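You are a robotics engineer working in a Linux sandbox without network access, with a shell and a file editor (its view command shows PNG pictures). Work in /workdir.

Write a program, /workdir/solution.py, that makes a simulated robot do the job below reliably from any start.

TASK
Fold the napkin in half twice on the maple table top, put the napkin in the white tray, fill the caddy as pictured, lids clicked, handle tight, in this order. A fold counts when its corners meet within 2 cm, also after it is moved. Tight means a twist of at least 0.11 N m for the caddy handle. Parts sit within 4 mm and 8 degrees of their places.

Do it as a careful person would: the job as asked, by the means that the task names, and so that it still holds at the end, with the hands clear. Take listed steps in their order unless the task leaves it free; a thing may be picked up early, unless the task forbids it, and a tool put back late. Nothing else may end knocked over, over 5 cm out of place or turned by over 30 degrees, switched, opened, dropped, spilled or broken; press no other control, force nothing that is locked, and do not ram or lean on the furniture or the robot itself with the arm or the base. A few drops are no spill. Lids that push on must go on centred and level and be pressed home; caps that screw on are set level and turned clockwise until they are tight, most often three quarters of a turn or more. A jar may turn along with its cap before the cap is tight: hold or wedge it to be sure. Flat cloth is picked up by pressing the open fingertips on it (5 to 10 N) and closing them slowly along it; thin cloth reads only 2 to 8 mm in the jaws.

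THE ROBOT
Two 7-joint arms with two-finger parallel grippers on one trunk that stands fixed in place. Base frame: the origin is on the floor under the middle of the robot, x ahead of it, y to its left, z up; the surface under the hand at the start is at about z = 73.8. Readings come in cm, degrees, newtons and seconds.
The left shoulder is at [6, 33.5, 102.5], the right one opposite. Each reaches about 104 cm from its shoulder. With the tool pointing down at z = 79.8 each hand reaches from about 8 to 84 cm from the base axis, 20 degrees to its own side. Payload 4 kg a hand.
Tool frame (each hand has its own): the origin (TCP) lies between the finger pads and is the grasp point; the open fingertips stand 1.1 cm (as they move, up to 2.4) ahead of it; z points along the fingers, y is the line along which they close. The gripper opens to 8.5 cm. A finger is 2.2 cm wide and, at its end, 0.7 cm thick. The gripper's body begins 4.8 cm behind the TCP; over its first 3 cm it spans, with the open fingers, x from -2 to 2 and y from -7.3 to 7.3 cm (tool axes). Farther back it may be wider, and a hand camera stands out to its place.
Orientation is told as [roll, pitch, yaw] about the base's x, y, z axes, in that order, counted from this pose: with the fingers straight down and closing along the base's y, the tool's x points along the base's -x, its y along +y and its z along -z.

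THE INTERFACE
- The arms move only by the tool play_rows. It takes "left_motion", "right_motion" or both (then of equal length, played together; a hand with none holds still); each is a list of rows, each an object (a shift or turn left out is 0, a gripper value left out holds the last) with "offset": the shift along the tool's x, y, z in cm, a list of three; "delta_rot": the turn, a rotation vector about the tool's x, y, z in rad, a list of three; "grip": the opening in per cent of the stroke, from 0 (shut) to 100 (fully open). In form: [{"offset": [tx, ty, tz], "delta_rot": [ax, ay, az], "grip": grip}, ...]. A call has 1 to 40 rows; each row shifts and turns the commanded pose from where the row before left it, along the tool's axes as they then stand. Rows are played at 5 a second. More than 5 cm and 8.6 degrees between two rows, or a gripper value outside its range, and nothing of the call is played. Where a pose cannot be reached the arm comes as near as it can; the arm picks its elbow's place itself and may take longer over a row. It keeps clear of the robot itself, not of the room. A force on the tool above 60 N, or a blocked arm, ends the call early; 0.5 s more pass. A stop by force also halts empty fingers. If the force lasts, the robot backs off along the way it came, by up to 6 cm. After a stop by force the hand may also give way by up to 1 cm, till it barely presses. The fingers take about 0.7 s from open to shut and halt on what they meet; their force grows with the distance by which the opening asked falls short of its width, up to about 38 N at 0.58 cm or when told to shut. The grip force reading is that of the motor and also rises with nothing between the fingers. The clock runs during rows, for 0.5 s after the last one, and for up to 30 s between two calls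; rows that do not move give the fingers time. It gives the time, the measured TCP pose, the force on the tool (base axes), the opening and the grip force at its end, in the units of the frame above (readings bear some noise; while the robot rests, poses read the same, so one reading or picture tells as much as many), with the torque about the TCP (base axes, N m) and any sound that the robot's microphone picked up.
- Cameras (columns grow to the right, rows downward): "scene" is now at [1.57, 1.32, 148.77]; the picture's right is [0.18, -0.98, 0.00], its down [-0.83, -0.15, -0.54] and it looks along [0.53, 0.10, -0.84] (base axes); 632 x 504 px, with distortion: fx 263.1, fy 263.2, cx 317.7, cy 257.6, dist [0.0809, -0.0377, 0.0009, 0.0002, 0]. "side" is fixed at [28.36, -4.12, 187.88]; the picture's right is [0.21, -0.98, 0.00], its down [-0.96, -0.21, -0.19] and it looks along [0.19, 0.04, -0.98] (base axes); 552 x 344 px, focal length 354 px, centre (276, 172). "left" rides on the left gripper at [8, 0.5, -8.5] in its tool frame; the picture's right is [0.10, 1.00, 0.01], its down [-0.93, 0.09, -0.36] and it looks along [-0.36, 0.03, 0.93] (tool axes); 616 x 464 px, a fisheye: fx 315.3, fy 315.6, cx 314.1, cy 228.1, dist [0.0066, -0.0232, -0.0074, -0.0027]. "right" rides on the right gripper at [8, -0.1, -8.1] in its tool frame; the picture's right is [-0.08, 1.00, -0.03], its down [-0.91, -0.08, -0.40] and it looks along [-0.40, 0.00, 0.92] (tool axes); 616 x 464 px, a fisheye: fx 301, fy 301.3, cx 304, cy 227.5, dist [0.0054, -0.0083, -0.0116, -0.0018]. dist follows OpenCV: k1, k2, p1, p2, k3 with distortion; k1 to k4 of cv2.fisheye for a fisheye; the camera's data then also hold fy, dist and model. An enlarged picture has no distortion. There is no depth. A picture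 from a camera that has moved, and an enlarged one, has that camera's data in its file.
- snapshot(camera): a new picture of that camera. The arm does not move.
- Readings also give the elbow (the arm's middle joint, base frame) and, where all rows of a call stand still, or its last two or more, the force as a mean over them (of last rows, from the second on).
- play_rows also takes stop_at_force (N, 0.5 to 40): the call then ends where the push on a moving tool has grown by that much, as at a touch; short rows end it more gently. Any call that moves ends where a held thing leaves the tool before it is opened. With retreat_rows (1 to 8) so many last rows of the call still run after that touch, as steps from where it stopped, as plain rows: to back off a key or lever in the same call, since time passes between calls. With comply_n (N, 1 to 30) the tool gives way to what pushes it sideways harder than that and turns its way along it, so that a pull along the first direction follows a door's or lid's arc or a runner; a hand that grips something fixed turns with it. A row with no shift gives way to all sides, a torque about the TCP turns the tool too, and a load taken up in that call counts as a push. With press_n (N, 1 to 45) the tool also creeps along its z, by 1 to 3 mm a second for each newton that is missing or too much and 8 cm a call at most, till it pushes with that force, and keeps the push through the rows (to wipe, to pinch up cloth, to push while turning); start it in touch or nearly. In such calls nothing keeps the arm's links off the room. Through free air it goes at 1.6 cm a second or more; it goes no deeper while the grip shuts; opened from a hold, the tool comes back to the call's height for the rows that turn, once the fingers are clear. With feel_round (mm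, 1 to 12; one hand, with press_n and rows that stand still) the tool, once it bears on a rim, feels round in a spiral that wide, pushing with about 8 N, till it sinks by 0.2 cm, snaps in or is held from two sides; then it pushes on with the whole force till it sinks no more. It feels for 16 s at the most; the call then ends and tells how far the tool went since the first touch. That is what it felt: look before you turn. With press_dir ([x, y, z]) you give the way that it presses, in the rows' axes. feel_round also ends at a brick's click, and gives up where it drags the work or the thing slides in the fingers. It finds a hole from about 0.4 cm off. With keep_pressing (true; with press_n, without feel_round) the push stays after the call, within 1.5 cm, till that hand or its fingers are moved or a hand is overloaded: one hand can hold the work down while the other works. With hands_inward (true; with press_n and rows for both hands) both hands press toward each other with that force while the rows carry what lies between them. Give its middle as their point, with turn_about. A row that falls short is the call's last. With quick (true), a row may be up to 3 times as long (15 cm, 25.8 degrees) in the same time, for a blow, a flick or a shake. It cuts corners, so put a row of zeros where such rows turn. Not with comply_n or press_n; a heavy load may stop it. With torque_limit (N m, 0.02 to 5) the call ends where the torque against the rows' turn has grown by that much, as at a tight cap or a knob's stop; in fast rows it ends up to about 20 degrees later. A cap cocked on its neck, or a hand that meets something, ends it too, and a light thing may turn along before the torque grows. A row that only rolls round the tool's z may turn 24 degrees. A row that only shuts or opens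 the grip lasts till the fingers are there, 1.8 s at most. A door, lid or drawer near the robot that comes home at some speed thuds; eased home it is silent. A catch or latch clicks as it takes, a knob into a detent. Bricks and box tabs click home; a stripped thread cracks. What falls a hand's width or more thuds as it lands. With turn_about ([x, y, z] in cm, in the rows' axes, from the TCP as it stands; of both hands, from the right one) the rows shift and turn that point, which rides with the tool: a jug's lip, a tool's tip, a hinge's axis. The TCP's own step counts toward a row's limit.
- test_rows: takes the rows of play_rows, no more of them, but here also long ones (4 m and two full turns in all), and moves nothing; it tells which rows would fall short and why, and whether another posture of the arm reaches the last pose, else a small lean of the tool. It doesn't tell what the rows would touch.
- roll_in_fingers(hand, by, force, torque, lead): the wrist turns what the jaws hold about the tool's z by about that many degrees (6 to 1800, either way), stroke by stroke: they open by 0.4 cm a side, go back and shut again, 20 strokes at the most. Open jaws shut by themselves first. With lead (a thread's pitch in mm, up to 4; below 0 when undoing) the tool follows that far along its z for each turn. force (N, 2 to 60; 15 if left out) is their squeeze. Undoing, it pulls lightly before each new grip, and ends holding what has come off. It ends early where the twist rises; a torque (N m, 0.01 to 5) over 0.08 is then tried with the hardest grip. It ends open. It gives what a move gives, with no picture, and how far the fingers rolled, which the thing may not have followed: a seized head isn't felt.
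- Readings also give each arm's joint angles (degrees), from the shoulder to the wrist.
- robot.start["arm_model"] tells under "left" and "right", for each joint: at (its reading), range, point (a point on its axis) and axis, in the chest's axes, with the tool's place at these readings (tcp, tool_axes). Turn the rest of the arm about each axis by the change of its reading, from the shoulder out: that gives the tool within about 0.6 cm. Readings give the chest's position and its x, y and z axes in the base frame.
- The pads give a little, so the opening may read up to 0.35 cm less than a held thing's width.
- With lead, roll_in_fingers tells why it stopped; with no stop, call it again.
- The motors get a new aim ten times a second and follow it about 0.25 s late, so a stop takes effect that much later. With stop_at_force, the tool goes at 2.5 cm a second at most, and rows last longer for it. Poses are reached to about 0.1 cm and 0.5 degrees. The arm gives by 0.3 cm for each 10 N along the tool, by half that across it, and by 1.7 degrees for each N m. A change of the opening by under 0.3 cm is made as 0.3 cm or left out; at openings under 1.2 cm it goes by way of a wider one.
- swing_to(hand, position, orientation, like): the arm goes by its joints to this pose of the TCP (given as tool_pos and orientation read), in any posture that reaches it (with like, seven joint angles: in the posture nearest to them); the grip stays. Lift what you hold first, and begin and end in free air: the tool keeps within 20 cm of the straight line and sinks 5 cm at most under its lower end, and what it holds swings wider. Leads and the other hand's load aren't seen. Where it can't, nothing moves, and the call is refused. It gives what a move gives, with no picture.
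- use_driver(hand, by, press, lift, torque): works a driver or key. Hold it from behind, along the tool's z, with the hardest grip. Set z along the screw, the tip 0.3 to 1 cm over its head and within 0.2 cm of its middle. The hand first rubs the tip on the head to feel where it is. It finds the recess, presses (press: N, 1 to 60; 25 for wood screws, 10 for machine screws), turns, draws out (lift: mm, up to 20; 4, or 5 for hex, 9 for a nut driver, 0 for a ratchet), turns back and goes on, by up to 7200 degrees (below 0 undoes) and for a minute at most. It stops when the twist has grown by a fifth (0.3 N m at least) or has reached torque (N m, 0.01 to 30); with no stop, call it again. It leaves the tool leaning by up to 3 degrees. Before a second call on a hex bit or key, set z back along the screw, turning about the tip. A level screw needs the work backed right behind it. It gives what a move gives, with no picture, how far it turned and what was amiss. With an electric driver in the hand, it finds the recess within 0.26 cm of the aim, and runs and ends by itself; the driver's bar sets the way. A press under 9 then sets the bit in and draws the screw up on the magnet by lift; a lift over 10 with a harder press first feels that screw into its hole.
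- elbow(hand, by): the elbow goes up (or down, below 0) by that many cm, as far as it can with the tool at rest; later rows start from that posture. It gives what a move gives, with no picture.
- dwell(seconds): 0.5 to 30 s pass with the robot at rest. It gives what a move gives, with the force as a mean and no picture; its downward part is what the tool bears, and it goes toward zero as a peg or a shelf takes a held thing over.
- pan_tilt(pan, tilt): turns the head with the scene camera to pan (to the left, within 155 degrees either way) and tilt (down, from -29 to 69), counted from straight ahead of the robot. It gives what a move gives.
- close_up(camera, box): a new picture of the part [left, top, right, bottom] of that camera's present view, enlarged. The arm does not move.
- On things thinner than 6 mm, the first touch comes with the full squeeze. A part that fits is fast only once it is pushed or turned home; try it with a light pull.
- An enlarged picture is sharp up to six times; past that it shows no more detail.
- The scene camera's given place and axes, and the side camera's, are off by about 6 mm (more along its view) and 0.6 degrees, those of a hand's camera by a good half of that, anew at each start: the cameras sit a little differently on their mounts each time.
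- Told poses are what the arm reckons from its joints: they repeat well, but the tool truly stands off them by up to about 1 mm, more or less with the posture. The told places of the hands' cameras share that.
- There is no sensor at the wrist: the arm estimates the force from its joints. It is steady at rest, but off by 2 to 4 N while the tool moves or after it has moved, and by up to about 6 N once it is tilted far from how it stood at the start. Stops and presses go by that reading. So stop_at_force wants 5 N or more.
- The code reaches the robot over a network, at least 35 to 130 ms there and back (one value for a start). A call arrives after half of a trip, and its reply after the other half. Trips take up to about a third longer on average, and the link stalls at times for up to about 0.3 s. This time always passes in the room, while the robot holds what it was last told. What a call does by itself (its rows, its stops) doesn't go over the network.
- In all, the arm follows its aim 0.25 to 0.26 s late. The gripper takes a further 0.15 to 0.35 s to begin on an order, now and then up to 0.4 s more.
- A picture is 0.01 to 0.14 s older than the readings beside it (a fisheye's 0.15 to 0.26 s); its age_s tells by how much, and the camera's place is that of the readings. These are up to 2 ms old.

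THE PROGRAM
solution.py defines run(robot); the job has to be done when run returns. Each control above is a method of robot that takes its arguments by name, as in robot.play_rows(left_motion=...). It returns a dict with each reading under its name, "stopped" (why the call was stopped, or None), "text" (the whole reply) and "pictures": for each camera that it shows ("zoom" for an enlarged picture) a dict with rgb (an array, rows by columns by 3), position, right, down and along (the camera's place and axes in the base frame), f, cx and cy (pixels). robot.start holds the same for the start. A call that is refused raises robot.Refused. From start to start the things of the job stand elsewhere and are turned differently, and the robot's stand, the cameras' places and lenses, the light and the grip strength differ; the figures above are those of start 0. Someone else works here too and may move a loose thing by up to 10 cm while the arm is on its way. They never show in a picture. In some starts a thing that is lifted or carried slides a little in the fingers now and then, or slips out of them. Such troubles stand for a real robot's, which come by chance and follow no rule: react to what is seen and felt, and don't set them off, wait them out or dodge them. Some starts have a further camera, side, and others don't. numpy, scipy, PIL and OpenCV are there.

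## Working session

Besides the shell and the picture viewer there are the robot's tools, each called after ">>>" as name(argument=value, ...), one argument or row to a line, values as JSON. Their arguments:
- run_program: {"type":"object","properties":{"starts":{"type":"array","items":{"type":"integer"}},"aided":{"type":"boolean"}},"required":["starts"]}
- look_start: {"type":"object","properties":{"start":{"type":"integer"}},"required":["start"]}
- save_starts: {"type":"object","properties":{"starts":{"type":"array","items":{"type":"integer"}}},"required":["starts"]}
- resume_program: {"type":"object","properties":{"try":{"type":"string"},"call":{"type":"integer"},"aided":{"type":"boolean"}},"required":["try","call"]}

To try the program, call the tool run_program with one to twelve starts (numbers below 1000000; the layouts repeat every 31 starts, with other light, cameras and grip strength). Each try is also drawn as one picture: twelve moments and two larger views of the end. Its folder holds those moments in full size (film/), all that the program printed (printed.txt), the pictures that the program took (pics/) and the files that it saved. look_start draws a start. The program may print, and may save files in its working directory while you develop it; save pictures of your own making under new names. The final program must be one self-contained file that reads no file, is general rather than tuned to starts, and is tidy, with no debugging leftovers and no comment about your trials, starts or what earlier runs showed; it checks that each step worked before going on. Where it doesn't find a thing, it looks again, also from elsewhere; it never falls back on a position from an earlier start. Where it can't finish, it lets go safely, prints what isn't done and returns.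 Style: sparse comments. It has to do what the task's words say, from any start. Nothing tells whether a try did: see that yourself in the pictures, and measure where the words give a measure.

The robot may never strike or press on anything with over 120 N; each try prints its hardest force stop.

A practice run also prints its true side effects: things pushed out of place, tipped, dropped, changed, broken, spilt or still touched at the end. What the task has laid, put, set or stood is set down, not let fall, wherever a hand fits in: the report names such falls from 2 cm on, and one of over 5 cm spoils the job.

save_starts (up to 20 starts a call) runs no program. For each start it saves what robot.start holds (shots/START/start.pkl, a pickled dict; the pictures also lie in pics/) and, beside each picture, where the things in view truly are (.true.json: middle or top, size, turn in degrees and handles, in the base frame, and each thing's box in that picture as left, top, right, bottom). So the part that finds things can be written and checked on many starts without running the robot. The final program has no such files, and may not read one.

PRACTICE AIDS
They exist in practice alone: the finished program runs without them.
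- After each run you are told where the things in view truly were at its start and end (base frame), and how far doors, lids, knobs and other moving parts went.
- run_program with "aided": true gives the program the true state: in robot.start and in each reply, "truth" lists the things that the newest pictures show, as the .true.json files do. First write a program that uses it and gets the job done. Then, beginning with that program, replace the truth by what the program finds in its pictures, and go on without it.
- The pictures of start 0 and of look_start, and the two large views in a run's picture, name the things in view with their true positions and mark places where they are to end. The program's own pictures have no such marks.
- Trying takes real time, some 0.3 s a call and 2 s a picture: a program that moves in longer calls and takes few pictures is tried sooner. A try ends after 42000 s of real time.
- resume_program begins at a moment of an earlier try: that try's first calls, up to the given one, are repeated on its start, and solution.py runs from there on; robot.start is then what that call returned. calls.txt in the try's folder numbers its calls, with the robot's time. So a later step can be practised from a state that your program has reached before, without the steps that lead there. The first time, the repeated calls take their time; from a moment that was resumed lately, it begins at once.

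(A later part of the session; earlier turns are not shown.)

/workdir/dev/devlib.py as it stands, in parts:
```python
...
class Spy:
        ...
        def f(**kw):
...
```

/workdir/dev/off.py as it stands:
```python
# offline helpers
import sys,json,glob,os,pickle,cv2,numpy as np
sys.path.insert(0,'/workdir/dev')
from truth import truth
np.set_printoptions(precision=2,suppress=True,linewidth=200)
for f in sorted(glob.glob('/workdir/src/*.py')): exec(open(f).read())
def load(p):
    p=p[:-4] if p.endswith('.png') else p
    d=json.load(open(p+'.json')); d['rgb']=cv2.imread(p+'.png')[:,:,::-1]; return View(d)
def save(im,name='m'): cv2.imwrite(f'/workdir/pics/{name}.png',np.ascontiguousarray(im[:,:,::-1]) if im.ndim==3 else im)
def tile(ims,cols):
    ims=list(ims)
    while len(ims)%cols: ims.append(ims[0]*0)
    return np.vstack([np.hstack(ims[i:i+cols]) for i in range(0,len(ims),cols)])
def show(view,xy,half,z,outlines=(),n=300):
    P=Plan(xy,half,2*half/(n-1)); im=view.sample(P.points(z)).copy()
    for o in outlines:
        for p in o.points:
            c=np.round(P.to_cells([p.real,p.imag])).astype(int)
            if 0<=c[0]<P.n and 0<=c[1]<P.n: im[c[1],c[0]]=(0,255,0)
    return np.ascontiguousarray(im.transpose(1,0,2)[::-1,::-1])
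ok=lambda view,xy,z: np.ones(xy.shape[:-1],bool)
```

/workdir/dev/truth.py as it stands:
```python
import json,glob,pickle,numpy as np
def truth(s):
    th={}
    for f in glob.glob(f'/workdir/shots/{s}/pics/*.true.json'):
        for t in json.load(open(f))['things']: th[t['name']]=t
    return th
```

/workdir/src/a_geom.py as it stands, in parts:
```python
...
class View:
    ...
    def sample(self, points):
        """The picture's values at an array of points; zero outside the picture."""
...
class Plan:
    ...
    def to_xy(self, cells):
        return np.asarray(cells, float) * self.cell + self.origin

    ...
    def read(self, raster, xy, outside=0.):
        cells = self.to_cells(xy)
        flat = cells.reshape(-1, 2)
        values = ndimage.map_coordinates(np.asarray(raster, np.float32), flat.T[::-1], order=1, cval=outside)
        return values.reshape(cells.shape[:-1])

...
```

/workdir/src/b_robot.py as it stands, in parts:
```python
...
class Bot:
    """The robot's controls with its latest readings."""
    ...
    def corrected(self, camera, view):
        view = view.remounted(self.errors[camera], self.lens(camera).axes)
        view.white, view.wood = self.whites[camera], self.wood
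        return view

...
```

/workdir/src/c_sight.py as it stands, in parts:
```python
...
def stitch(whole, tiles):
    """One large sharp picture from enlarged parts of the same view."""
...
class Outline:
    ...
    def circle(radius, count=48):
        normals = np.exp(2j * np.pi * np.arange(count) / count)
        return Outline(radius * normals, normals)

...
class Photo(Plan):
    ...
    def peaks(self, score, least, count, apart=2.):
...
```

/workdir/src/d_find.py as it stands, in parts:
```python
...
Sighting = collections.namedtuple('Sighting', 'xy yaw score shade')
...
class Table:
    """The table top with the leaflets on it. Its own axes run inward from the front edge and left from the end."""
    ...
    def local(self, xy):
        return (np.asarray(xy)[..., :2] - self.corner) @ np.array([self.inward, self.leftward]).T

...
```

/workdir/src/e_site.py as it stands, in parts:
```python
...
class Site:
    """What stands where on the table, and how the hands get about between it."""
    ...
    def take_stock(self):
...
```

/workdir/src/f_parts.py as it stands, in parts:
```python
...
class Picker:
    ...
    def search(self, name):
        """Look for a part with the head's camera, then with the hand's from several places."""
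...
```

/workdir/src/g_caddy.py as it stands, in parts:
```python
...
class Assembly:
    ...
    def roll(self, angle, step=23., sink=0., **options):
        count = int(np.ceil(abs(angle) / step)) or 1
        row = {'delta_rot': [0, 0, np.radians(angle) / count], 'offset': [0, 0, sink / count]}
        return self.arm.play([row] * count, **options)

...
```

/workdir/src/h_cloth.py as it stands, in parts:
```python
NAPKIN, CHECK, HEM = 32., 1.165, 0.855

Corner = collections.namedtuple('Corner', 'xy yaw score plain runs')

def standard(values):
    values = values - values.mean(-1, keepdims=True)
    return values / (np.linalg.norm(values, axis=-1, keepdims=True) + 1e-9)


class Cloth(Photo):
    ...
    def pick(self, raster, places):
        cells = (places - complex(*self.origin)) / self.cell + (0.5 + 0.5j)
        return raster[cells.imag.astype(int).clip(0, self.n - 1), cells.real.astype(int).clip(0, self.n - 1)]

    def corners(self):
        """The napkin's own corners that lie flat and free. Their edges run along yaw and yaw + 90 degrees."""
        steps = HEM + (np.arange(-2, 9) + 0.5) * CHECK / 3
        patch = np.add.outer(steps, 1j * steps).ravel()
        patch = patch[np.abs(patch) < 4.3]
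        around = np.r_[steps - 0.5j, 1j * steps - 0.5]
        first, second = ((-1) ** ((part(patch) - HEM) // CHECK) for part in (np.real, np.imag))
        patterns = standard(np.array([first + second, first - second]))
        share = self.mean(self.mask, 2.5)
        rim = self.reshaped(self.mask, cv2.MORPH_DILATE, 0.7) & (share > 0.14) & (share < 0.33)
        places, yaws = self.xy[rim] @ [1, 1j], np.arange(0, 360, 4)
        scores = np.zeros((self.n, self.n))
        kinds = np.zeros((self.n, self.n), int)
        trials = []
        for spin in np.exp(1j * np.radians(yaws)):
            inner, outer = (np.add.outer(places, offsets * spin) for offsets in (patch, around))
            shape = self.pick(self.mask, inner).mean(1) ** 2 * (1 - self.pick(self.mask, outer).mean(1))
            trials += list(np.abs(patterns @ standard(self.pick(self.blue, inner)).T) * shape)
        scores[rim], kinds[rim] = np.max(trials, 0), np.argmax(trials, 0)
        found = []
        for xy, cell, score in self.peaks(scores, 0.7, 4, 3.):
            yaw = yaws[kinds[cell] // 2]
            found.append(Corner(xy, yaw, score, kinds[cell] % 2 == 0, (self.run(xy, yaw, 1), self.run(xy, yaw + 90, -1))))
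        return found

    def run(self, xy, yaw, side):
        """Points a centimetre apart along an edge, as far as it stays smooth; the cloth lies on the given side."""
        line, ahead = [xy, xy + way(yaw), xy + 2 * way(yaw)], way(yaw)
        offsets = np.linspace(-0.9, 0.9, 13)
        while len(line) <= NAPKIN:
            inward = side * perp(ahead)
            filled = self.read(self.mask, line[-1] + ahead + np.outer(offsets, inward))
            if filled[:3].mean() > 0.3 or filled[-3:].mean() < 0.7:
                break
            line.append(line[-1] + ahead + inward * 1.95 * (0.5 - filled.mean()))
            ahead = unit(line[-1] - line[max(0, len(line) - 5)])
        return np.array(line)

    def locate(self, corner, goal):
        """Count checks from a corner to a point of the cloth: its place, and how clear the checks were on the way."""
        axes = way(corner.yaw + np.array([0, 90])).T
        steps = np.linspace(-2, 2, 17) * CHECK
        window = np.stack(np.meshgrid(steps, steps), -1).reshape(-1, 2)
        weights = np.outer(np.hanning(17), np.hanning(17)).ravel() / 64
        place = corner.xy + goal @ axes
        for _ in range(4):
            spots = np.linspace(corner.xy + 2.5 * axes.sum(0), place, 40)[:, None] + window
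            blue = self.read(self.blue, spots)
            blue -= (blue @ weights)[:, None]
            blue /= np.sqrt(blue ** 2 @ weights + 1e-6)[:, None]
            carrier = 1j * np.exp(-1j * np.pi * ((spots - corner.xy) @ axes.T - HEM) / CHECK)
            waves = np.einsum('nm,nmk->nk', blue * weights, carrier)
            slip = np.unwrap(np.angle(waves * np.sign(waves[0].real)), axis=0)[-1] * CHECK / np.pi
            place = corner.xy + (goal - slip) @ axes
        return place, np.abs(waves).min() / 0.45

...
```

View /workdir/pics/m.png

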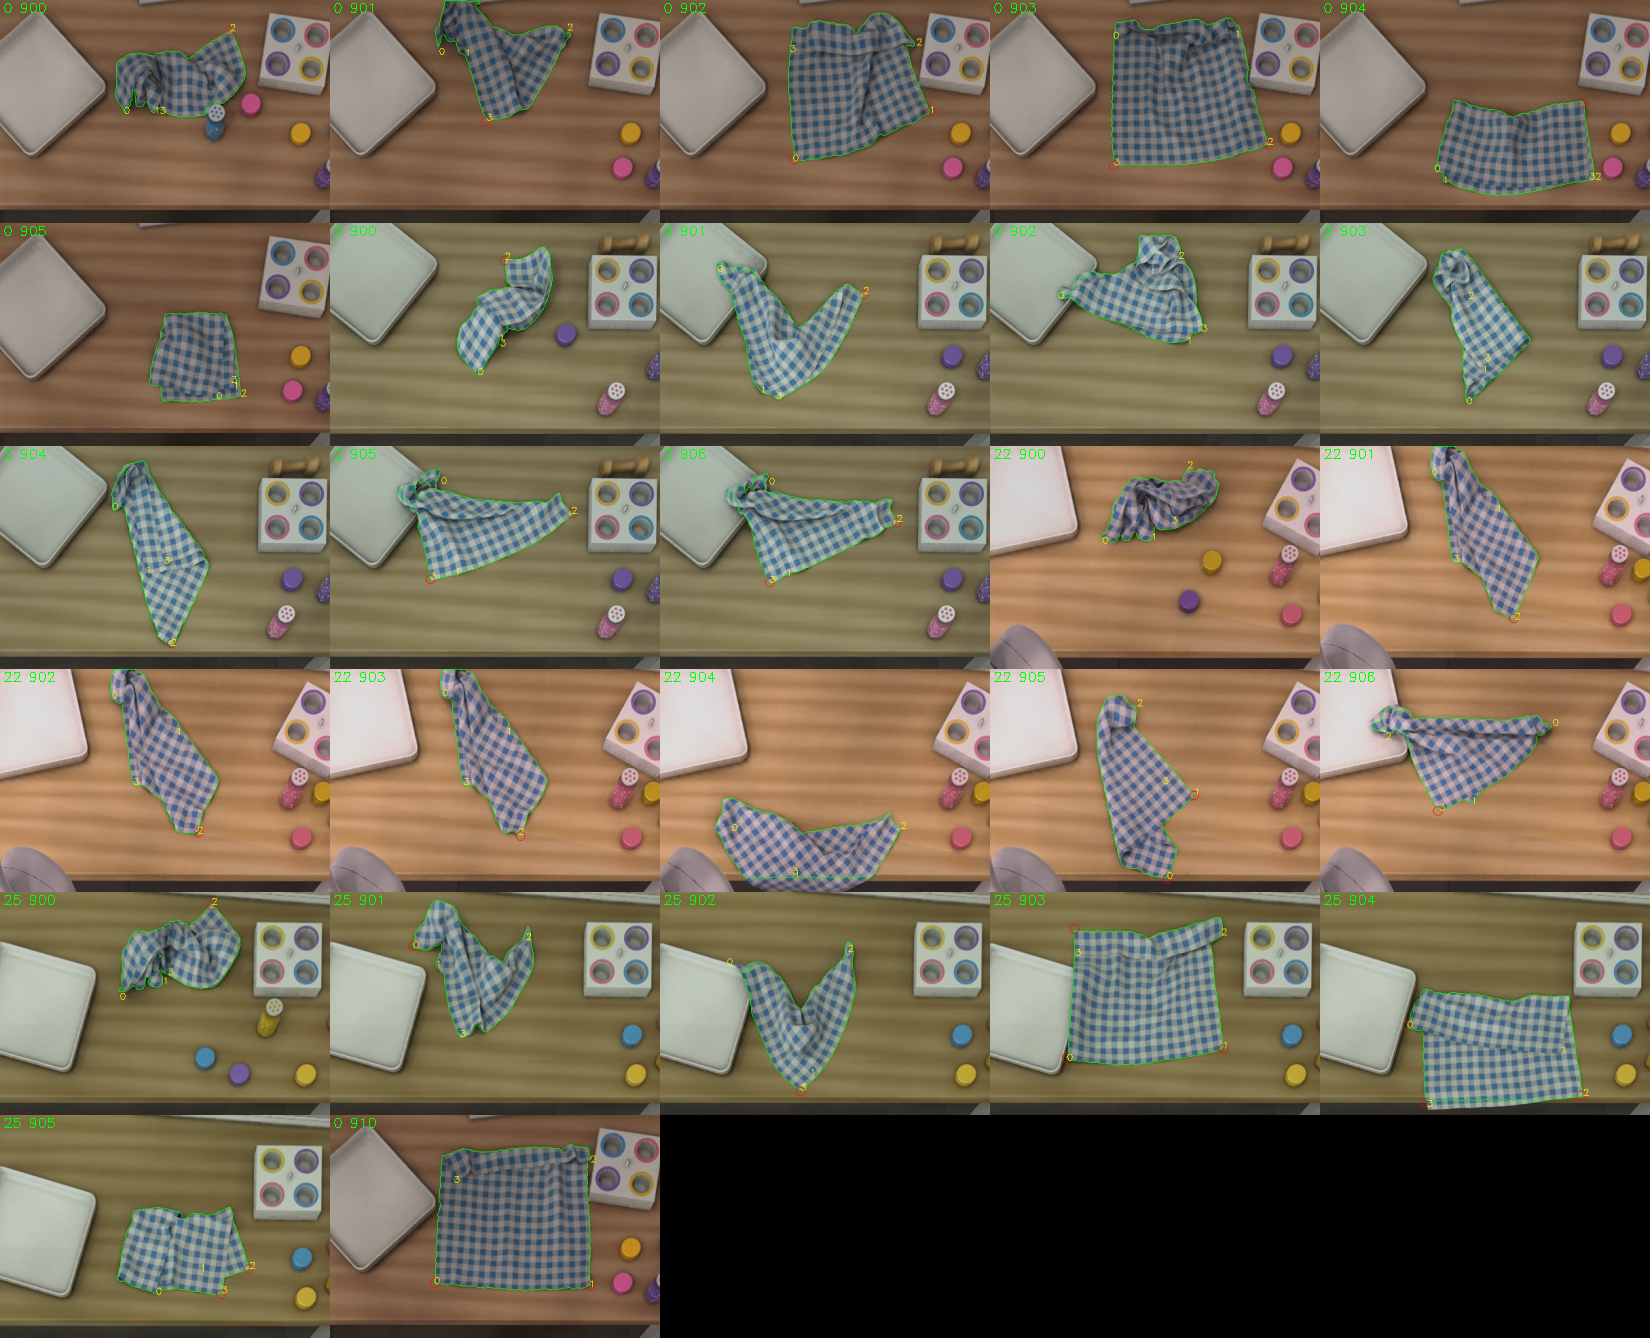

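```bash
cd /workdir && cat dev/n1.py dev/n3.py; cat src/c_sight.py
```

```text
exec(open('/workdir/dev/off.py').read())
import time
class B: state={'head pan, tilt':[0,0]}
ims=[]
for s in (2,19,22,23,25,29):
    T=pickle.load(open(f'runs/027_start{s}/truth.pkl','rb')); t=T['maple table top']; tz=t['top'][2]
    v=stitch(load(f'runs/027_start{s}/pics/004_scene'),[load(f'runs/027_start{s}/pics/{i:03d}_zoom') for i in range(5,11)])
    v.white=white_of(v.rgb); site=Site(B); site.scene=v; site.table=Table(v,tz); v.wood=site.table.wood; site.take_stock()
    n=T['napkin']; t0=time.time()
    c=Cloth(site,v,n['centre'][:2],40); cs=c.corners()
    print(s,round(c.area),[(round(k.score,2),k.plain,[len(r) for r in k.runs]) for k in cs],len(c.posts()),round(time.time()-t0,1))
    edge=c.xy[c.mask&~ndimage.binary_erosion(c.mask)]@[1,1j]
    ims.append(show(v,n['centre'][:2],19,tz+.2,[Outline(edge,edge)]+[Outline.circle(0.2).placed(p) for k in cs for r in k.runs for p in r],440))
save(tile(ims,3))
# offline lane-clearing check with truth
exec(open('/workdir/dev/off.py').read())
log=lambda *a:None
class R: pass
def mksite(s):
    T=truth(s); t=T['maple table top']; R.start=pickle.load(open(f'shots/{s}/start.pkl','rb')); bot=Bot(R); site=Site(bot)
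    tb=site.table=Table(bot.views['scene'],t['top'][2]); tb.yaw=a=wrap(t['yaw']+90,180); tb.inward,tb.leftward=way(a),way(a+90); tb.corner=np.array(t['top'][:2])-way(a)*33.75-way(a+90)*83.05
    S=lambda n:Sighting(np.array(T[n]['centre'][:2]),T[n]['yaw'],1,0)
    site.caddy,site.tray=S('sprinkle caddy'),S('white tray')
    names={HANDLE:'caddy handle',**{('shaker',c):c+' sprinkle shaker' for c in WELLS},**{('lid',c):c+' shaker lid' for c in WELLS}}
    site.parts={k:S(n) for k,n in names.items() if n in T}
    site.arm = min(bot.arms, key=lambda arm: norm(site.caddy.xy - arm.shoulder[:2]) + 8 * arm.side)
    site.cloth=R; R.spots=np.zeros((0,2)); return site
if __name__=='__main__':
  for s in range(31):
    try: site=mksite(s)
    except KeyError as e: print(s,'missing',e); continue
    P=Picker(site); F=Folder(P); moved=[]
    def mv(name,xy,yaws): site.parts[name]=Sighting(xy,yaws[0] if yaws else 0,1,0); moved.append(name)
    P.move=mv; F.clear_lane()
    print(s,'lane',F.lane(),'tray',site.table.local(site.tray.xy).round(),len(site.parts),'moved',[n[0][0]+'%d,%d'%tuple(site.table.local(site.parts[n].xy).round()) for n in moved],'left',F.strays(),'worst',max(round(min(g.cost for g in P.grips(n,p))) for n,p in site.parts.items()))


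HUES = {'yellow': 80, 'purple': -60, 'blue': -153, 'pink': -18}


def tint(rgb):
    """Colour without brightness, as a complex number whose angle is the hue."""
    logs = np.log(np.asarray(rgb, np.float32) + 8)
    return logs[..., 0] - logs[..., 1] + 1j * (logs[..., 1] - logs[..., 2])


def hue_gap(shade, colour):
    return np.abs(wrap(np.degrees(np.angle(shade)) - HUES[colour]))


def is_warm(shade):
    return (np.abs(shade) > 0.16) & (np.abs(np.degrees(np.angle(shade)) - 50) < 38)


def white_of(rgb):
    pixels = rgb[::4, ::4].reshape(-1, 3)
    pixels = pixels[(pixels.max(1) < 250) & (pixels.max(1) > 0)]
    pale = pixels.min(1)
    return tint(np.median(pixels[pale >= np.percentile(pale, 92)], axis=0))


def stitch(whole, tiles):
    """One large sharp picture from enlarged parts of the same view."""
    def matrix(view):
        return np.array([[view.focal[0], 0, view.centre[0]], [0, view.focal[1], view.centre[1]], [0, 0, 1]]) @ view.axes

    wide = copy.copy(whole)
    wide.model = wide.dist = None
    wide.focal, wide.centre, wide.size = whole.focal * 4, whole.centre * 4, whole.size * 4
    wide.rgb = np.zeros((wide.size[1], wide.size[0], 3), np.uint8)
    grid = np.stack(np.meshgrid(*[np.linspace(0.03, 0.97, 40)] * 2), -1)
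    for tile in tiles:
        points = tile.eye + 100 * tile.rays(grid * tile.size)
        wanted, given = whole.sample(points).mean(-1), tile.sample(points).mean(-1) + 0.5
        gain = 0.9 * np.median((wanted / given)[given >= np.median(given)])
        cv2.warpPerspective(cv2.convertScaleAbs(tile.rgb, alpha=gain), matrix(wide) @ np.linalg.inv(matrix(tile)),
                            tuple(wide.size.tolist()), dst=wide.rgb, borderMode=cv2.BORDER_TRANSPARENT)
    return wide


class Outline:
    """Edge points of a level figure with their outward normals, both as complex numbers."""

    def __init__(self, points, normals):
        self.points, self.normals = points, normals

    def __add__(self, other):
        return Outline(np.r_[self.points, other.points], np.r_[self.normals, other.normals])

    def placed(self, xy=(0., 0.), yaw=0., grow=0.):
        spin = np.exp(1j * np.radians(yaw))
        return Outline((self.points + grow * self.normals) * spin + complex(*xy[:2]), self.normals * spin)

    @staticmethod
    def circle(radius, count=48):
        normals = np.exp(2j * np.pi * np.arange(count) / count)
        return Outline(radius * normals, normals)

    @staticmethod
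    def square(half, corner, count=24):
        side = half + 1j * np.linspace(corner - half, half - corner, count)
        return Outline(np.outer(1j ** np.arange(4), side).ravel(), np.repeat(1j ** np.arange(4), count))

    @staticmethod
    def turned_body(profile, middle, axis, eye, z, count=72, cell=0.02):
        """The shadow that a body of revolution casts from the eye on the level z, about its middle."""
        across = unit(np.cross(axis, middle - eye + 1e-3))
        rim = Outline.circle(1., 32).points
        rim = np.outer(rim.real, across) + np.outer(rim.imag, np.cross(axis, across))
        rings = np.array([middle + s * axis + r * rim for s, r in profile]) - eye
        rings = eye[:2] + rings[..., :2] * (z - eye[2]) / rings[..., 2:] - middle[:2]
        origin = rings.min((0, 1)) - 0.2
        cells = np.round((rings - origin) / cell).astype(np.int32)
        mask = np.zeros(cells.max((0, 1))[::-1] + 5, np.uint8)
        for pair in zip(cells, cells[1:]):
            cv2.fillConvexPoly(mask, cv2.convexHull(np.vstack(pair)), 1)
        line = cv2.findContours(mask, cv2.RETR_EXTERNAL, cv2.CHAIN_APPROX_NONE)[0][0][:, 0] * cell + origin
        line = ndimage.gaussian_filter1d(line, 2, axis=0, mode='wrap') @ [1, 1j]
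        normals = 1j * (np.roll(line, -2) - np.roll(line, 2))
        keep = np.linspace(0, len(line), count, endpoint=False).astype(int)
        return Outline(line[keep], normals[keep] / np.abs(normals[keep]))


def lifted(points, z):
    return np.stack([points.real, points.imag, np.full(points.shape, z)], -1)


def snap(view, outline, xy, yaw, z, reach=0.4, turns=True):
    """Fit an outline on the level z to the picture's edges: place, yaw and the share of points on an edge."""
    pose = np.array([xy[0], xy[1], yaw, 0.])
    step = np.clip(0.4 * norm(at(xy, z) - view.eye) / view.focal[0], 0.015, 0.1)
    for span in (reach, reach, reach / 2, reach / 3, reach / 3):
        shape = outline.placed(pose[:2], pose[2], pose[3])
        n = int(max(span / step, 4))
        offsets = np.arange(-n - 6, n + 7) * step
        strips = [view.sample(lifted(shape.points[:, None] + shape.normals[:, None] * (offsets + 2j * step * k), z))
                  for k in (-1, 0, 1)]
        slope = np.linalg.norm(ndimage.gaussian_filter1d(np.mean(strips, 0), 1.7, axis=1, order=1), axis=2)
        slope = slope[:, 5:-5]
        before, here, after = slope[:, :-2], slope[:, 1:-1], slope[:, 2:]
        offsets = offsets[6:-6]
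        worth = np.sqrt(here) * ((here >= before) & (here >= after)) * (1 - 0.4 * np.abs(offsets) / offsets[-1])
        pick = np.arange(len(here)), worth.argmax(1)
        bend = np.minimum(before[pick] - 2 * here[pick] + after[pick], -1e-6)
        miss = offsets[pick[1]] + step * np.clip((before[pick] - after[pick]) / (2 * bend), -1, 1)
        clear = np.clip(worth[pick] ** 2 / 1.5 - 0.5, 0, 1)
        lever = np.radians(1) * (np.conj(shape.points - complex(*pose[:2])) * shape.normals).imag * turns
        effect = np.c_[shape.normals.real, shape.normals.imag, lever, np.ones(len(miss))]
        change = np.zeros(4)
        for _ in range(4):
            weight = clear / (1 + ((miss - effect @ change) / max(span / 3, step)) ** 2)
            stiff = np.array([0.01, 0.01, 1e-5, 0.1 * len(miss)])
            change = np.linalg.solve((effect.T * weight) @ effect + np.diag(stiff),
                                     (effect.T * weight) @ miss - stiff * [0, 0, 0, pose[3]])
        pose += change
    return pose[:2], pose[2], float(np.mean(clear / (1 + ((miss - effect @ change) / max(0.05, 1.6 * step)) ** 4)))


class Photo(Plan):
    """A picture laid out on a level plane."""

    def __init__(self, view, middle, half, z, cell=0.08, floor=0.3):
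        super().__init__(middle, half, cell)
        self.rgb = view.sample(self.points(z))
        soft = cv2.GaussianBlur(self.rgb.astype(np.float32), (0, 0), 0.9)
        self.tint = tint(soft) - view.white
        logs = np.log(soft + 25)
        gx, gy = (cv2.Scharr(logs, cv2.CV_32F, *order) / (32 * cell) for order in ((1, 0), (0, 1)))
        power = (gx * gx + gy * gy).sum(2)
        self.busy = power / (power + floor ** 2)
        self.edges = ((gx + 1j * gy) ** 2).sum(2) / (power + floor ** 2)

    def match(self, outline):
        """How well the outline, centred on each cell, runs along edges: 1 at best."""
        return sum(self.gather(part(self.edges), outline.points, part(outline.normals ** 2))
                   for part in (np.real, np.imag))

    def gather(self, raster, offsets, weights=1.):
        """The raster's weighted mean at these offsets from each cell."""
        cells = np.round(np.ravel(offsets) / self.cell)
        n = int(max(np.abs(cells.real).max(), np.abs(cells.imag).max()))
        kernel = np.zeros((2 * n + 1, 2 * n + 1), np.float32)
        np.add.at(kernel, (cells.imag.astype(int) + n, cells.real.astype(int) + n), weights / len(cells))
        return cv2.filter2D(raster.astype(np.float32), -1, kernel, borderType=cv2.BORDER_CONSTANT)

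    def mean(self, raster, radius):
        kernel = self.disc(radius).astype(np.float32)
        return cv2.filter2D(raster.astype(np.float32), -1, kernel / kernel.sum())

    def peaks(self, score, least, count, apart=2.):
        score, found = score.astype(np.float32), []
        while len(found) < count:
            _, best, _, cell = cv2.minMaxLoc(score)
            if best < least:
                break
            found.append((self.to_xy(cell), cell[::-1], best))
            cv2.circle(score, cell, int(apart / self.cell), -9, -1)
        return found
```

```bash
cd /workdir && cat > dev/states.py <<'E'
# offline: all panoramas of a run as Site objects
exec(open('/workdir/dev/off.py').read())
import re
log=print
class _R: pass
def sites(run,pick=None):
    d=f'/workdir/runs/{run}'; k=int(re.search(r'start(\d+)',run).group(1))
    st=pickle.load(open(sorted(glob.glob(d+'/state_*.pkl'))[0],'rb'))
    fs=sorted(f[:-5] for f in glob.glob(d+'/pics/[0-8]*.json'))
    idx=[i for i,f in enumerate(fs) if f.endswith('scene') and len(fs[i+1:i+9])==8 and all(g.endswith('zoom') for g in fs[i+1:i+9])]
    for j,i in enumerate(idx):
        if pick is not None and j not in pick and j-len(idx) not in pick: continue
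        _R.start=pickle.load(open(f'/workdir/dev/starts/{k}.pkl','rb')); b=Bot(_R); site=Site(b)
        b.errors,b.whites,b.wood=st['errors'],st['whites'],st['wood']; site.table=Table.__new__(Table); site.table.__dict__.update(st['table']); site.arm=getattr(b,st['arm'])
        site.caddy,site.tray=Sighting(*st['caddy']),Sighting(*st['tray'])
        b.views['scene']=load(fs[i]); vs=[b.corrected('scene',load(f)) for f in fs[i:i+9]]
        site.scene=stitch(vs[0],vs[1:]); site.take_stock(); yield j,site
def topview(site,k=0.14,s=(42,-4),t=(80,20)):
    tb=site.table; S,Tt=np.meshgrid(np.arange(*s,-k),np.arange(*t,-k),indexing='ij')
    xy=tb.corner+S[...,None]*tb.inward+Tt[...,None]*tb.leftward
    im=site.scene.sample(np.dstack([xy,np.full(S.shape,tb.z+.2)])).copy()
    return im,(lambda p:tuple(int(round(v)) for v in ((np.array([s[0],t[0]])-tb.local(p))/k)[::-1])),xy
E
python3 - <<'E'
s=open('/workdir/src/h_cloth.py').read()
a=s.index("    def run(self, xy, yaw, side):"); b=s.index("    def locate(")
s=s[:a]+'''    def border(self):
        """Points a centimetre apart, anticlockwise round the cloth, and how plainly each lies on a flat, straight hem."""
        line = max(cv2.findContours(self.mask.astype(np.uint8), cv2.RETR_EXTERNAL, cv2.CHAIN_APPROX_NONE)[0], key=len)
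        line = ndimage.gaussian_filter1d(self.to_xy(line[::-1, 0]), 2, axis=0, mode='wrap') @ [1, 1j]
        walked = np.cumsum(np.abs(line - np.roll(line, 1)))
        line = np.interp(np.arange(1, walked[-1]), walked, line)
        chords = np.roll(line, -3) - np.roll(line, 3)
        window = np.add.outer(np.arange(-7.5, 8), 1j * np.arange(1, 9)).ravel() * CHECK / 4
        blue = standard(self.pick(self.blue, line[:, None] + np.outer(chords / np.abs(chords), window)))
        waves = [np.abs(blue @ np.exp(1j * np.pi * part(window) / CHECK)) for part in (np.real, np.imag)]
        plainness = 2 * np.min(waves, 0) / np.sqrt(len(window)) * np.interp(np.abs(chords), [5.5, 5.85], [0, 1])
        return Border(np.c_[line.real, line.imag], np.degrees(np.angle(chords)), plainness)

'''+s[b:]
s=s.replace("Corner = collections.namedtuple('Corner', 'xy yaw score plain runs')","Corner = collections.namedtuple('Corner', 'xy yaw score plain')\nBorder = collections.namedtuple('Border', 'xy yaw plainness')")
s=s.replace("""        found = []
        for xy, cell, score in self.peaks(scores, 0.7, 4, 3.):
            yaw = yaws[kinds[cell] // 2]
            found.append(Corner(xy, yaw, score, kinds[cell] % 2 == 0, (self.run(xy, yaw, 1), self.run(xy, yaw + 90, -1))))
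        return found
""","""        return [Corner(xy, yaws[kinds[cell] // 2], score, kinds[cell] % 2 == 0)
                for xy, cell, score in self.peaks(scores, 0.7, 4, 3.)]
""")
open('/workdir/src/h_cloth.py','w').write(s)
E
cat > dev/n4.py <<'E'
exec(open('/workdir/dev/states.py').read())
ims=[];last=None
for run in ('033_start0','033_start2','033_start22','033_start25'):
    for j,site in sites(run):
        c=site.cloth
        if last and abs(c.area-last)<12: continue
        last=c.area
        im,px,_=topview(site,0.18); b=c.border()
        for p,q in zip(b.xy,b.plainness):
            if q>0.4: cv2.circle(im,px(p),2,(0,255,0) if q>0.7 else (255,255,0) if q>0.55 else (255,0,0),-1)
        cv2.putText(im,f'{run[9:]} {j}',(3,12),0,0.45,(0,255,0)); ims.append(im)
save(tile(ims,5))
E
time python3 dev/n4.py
```

```text
real	3m31.800s
user	3m31.929s
sys	0m3.824s
```

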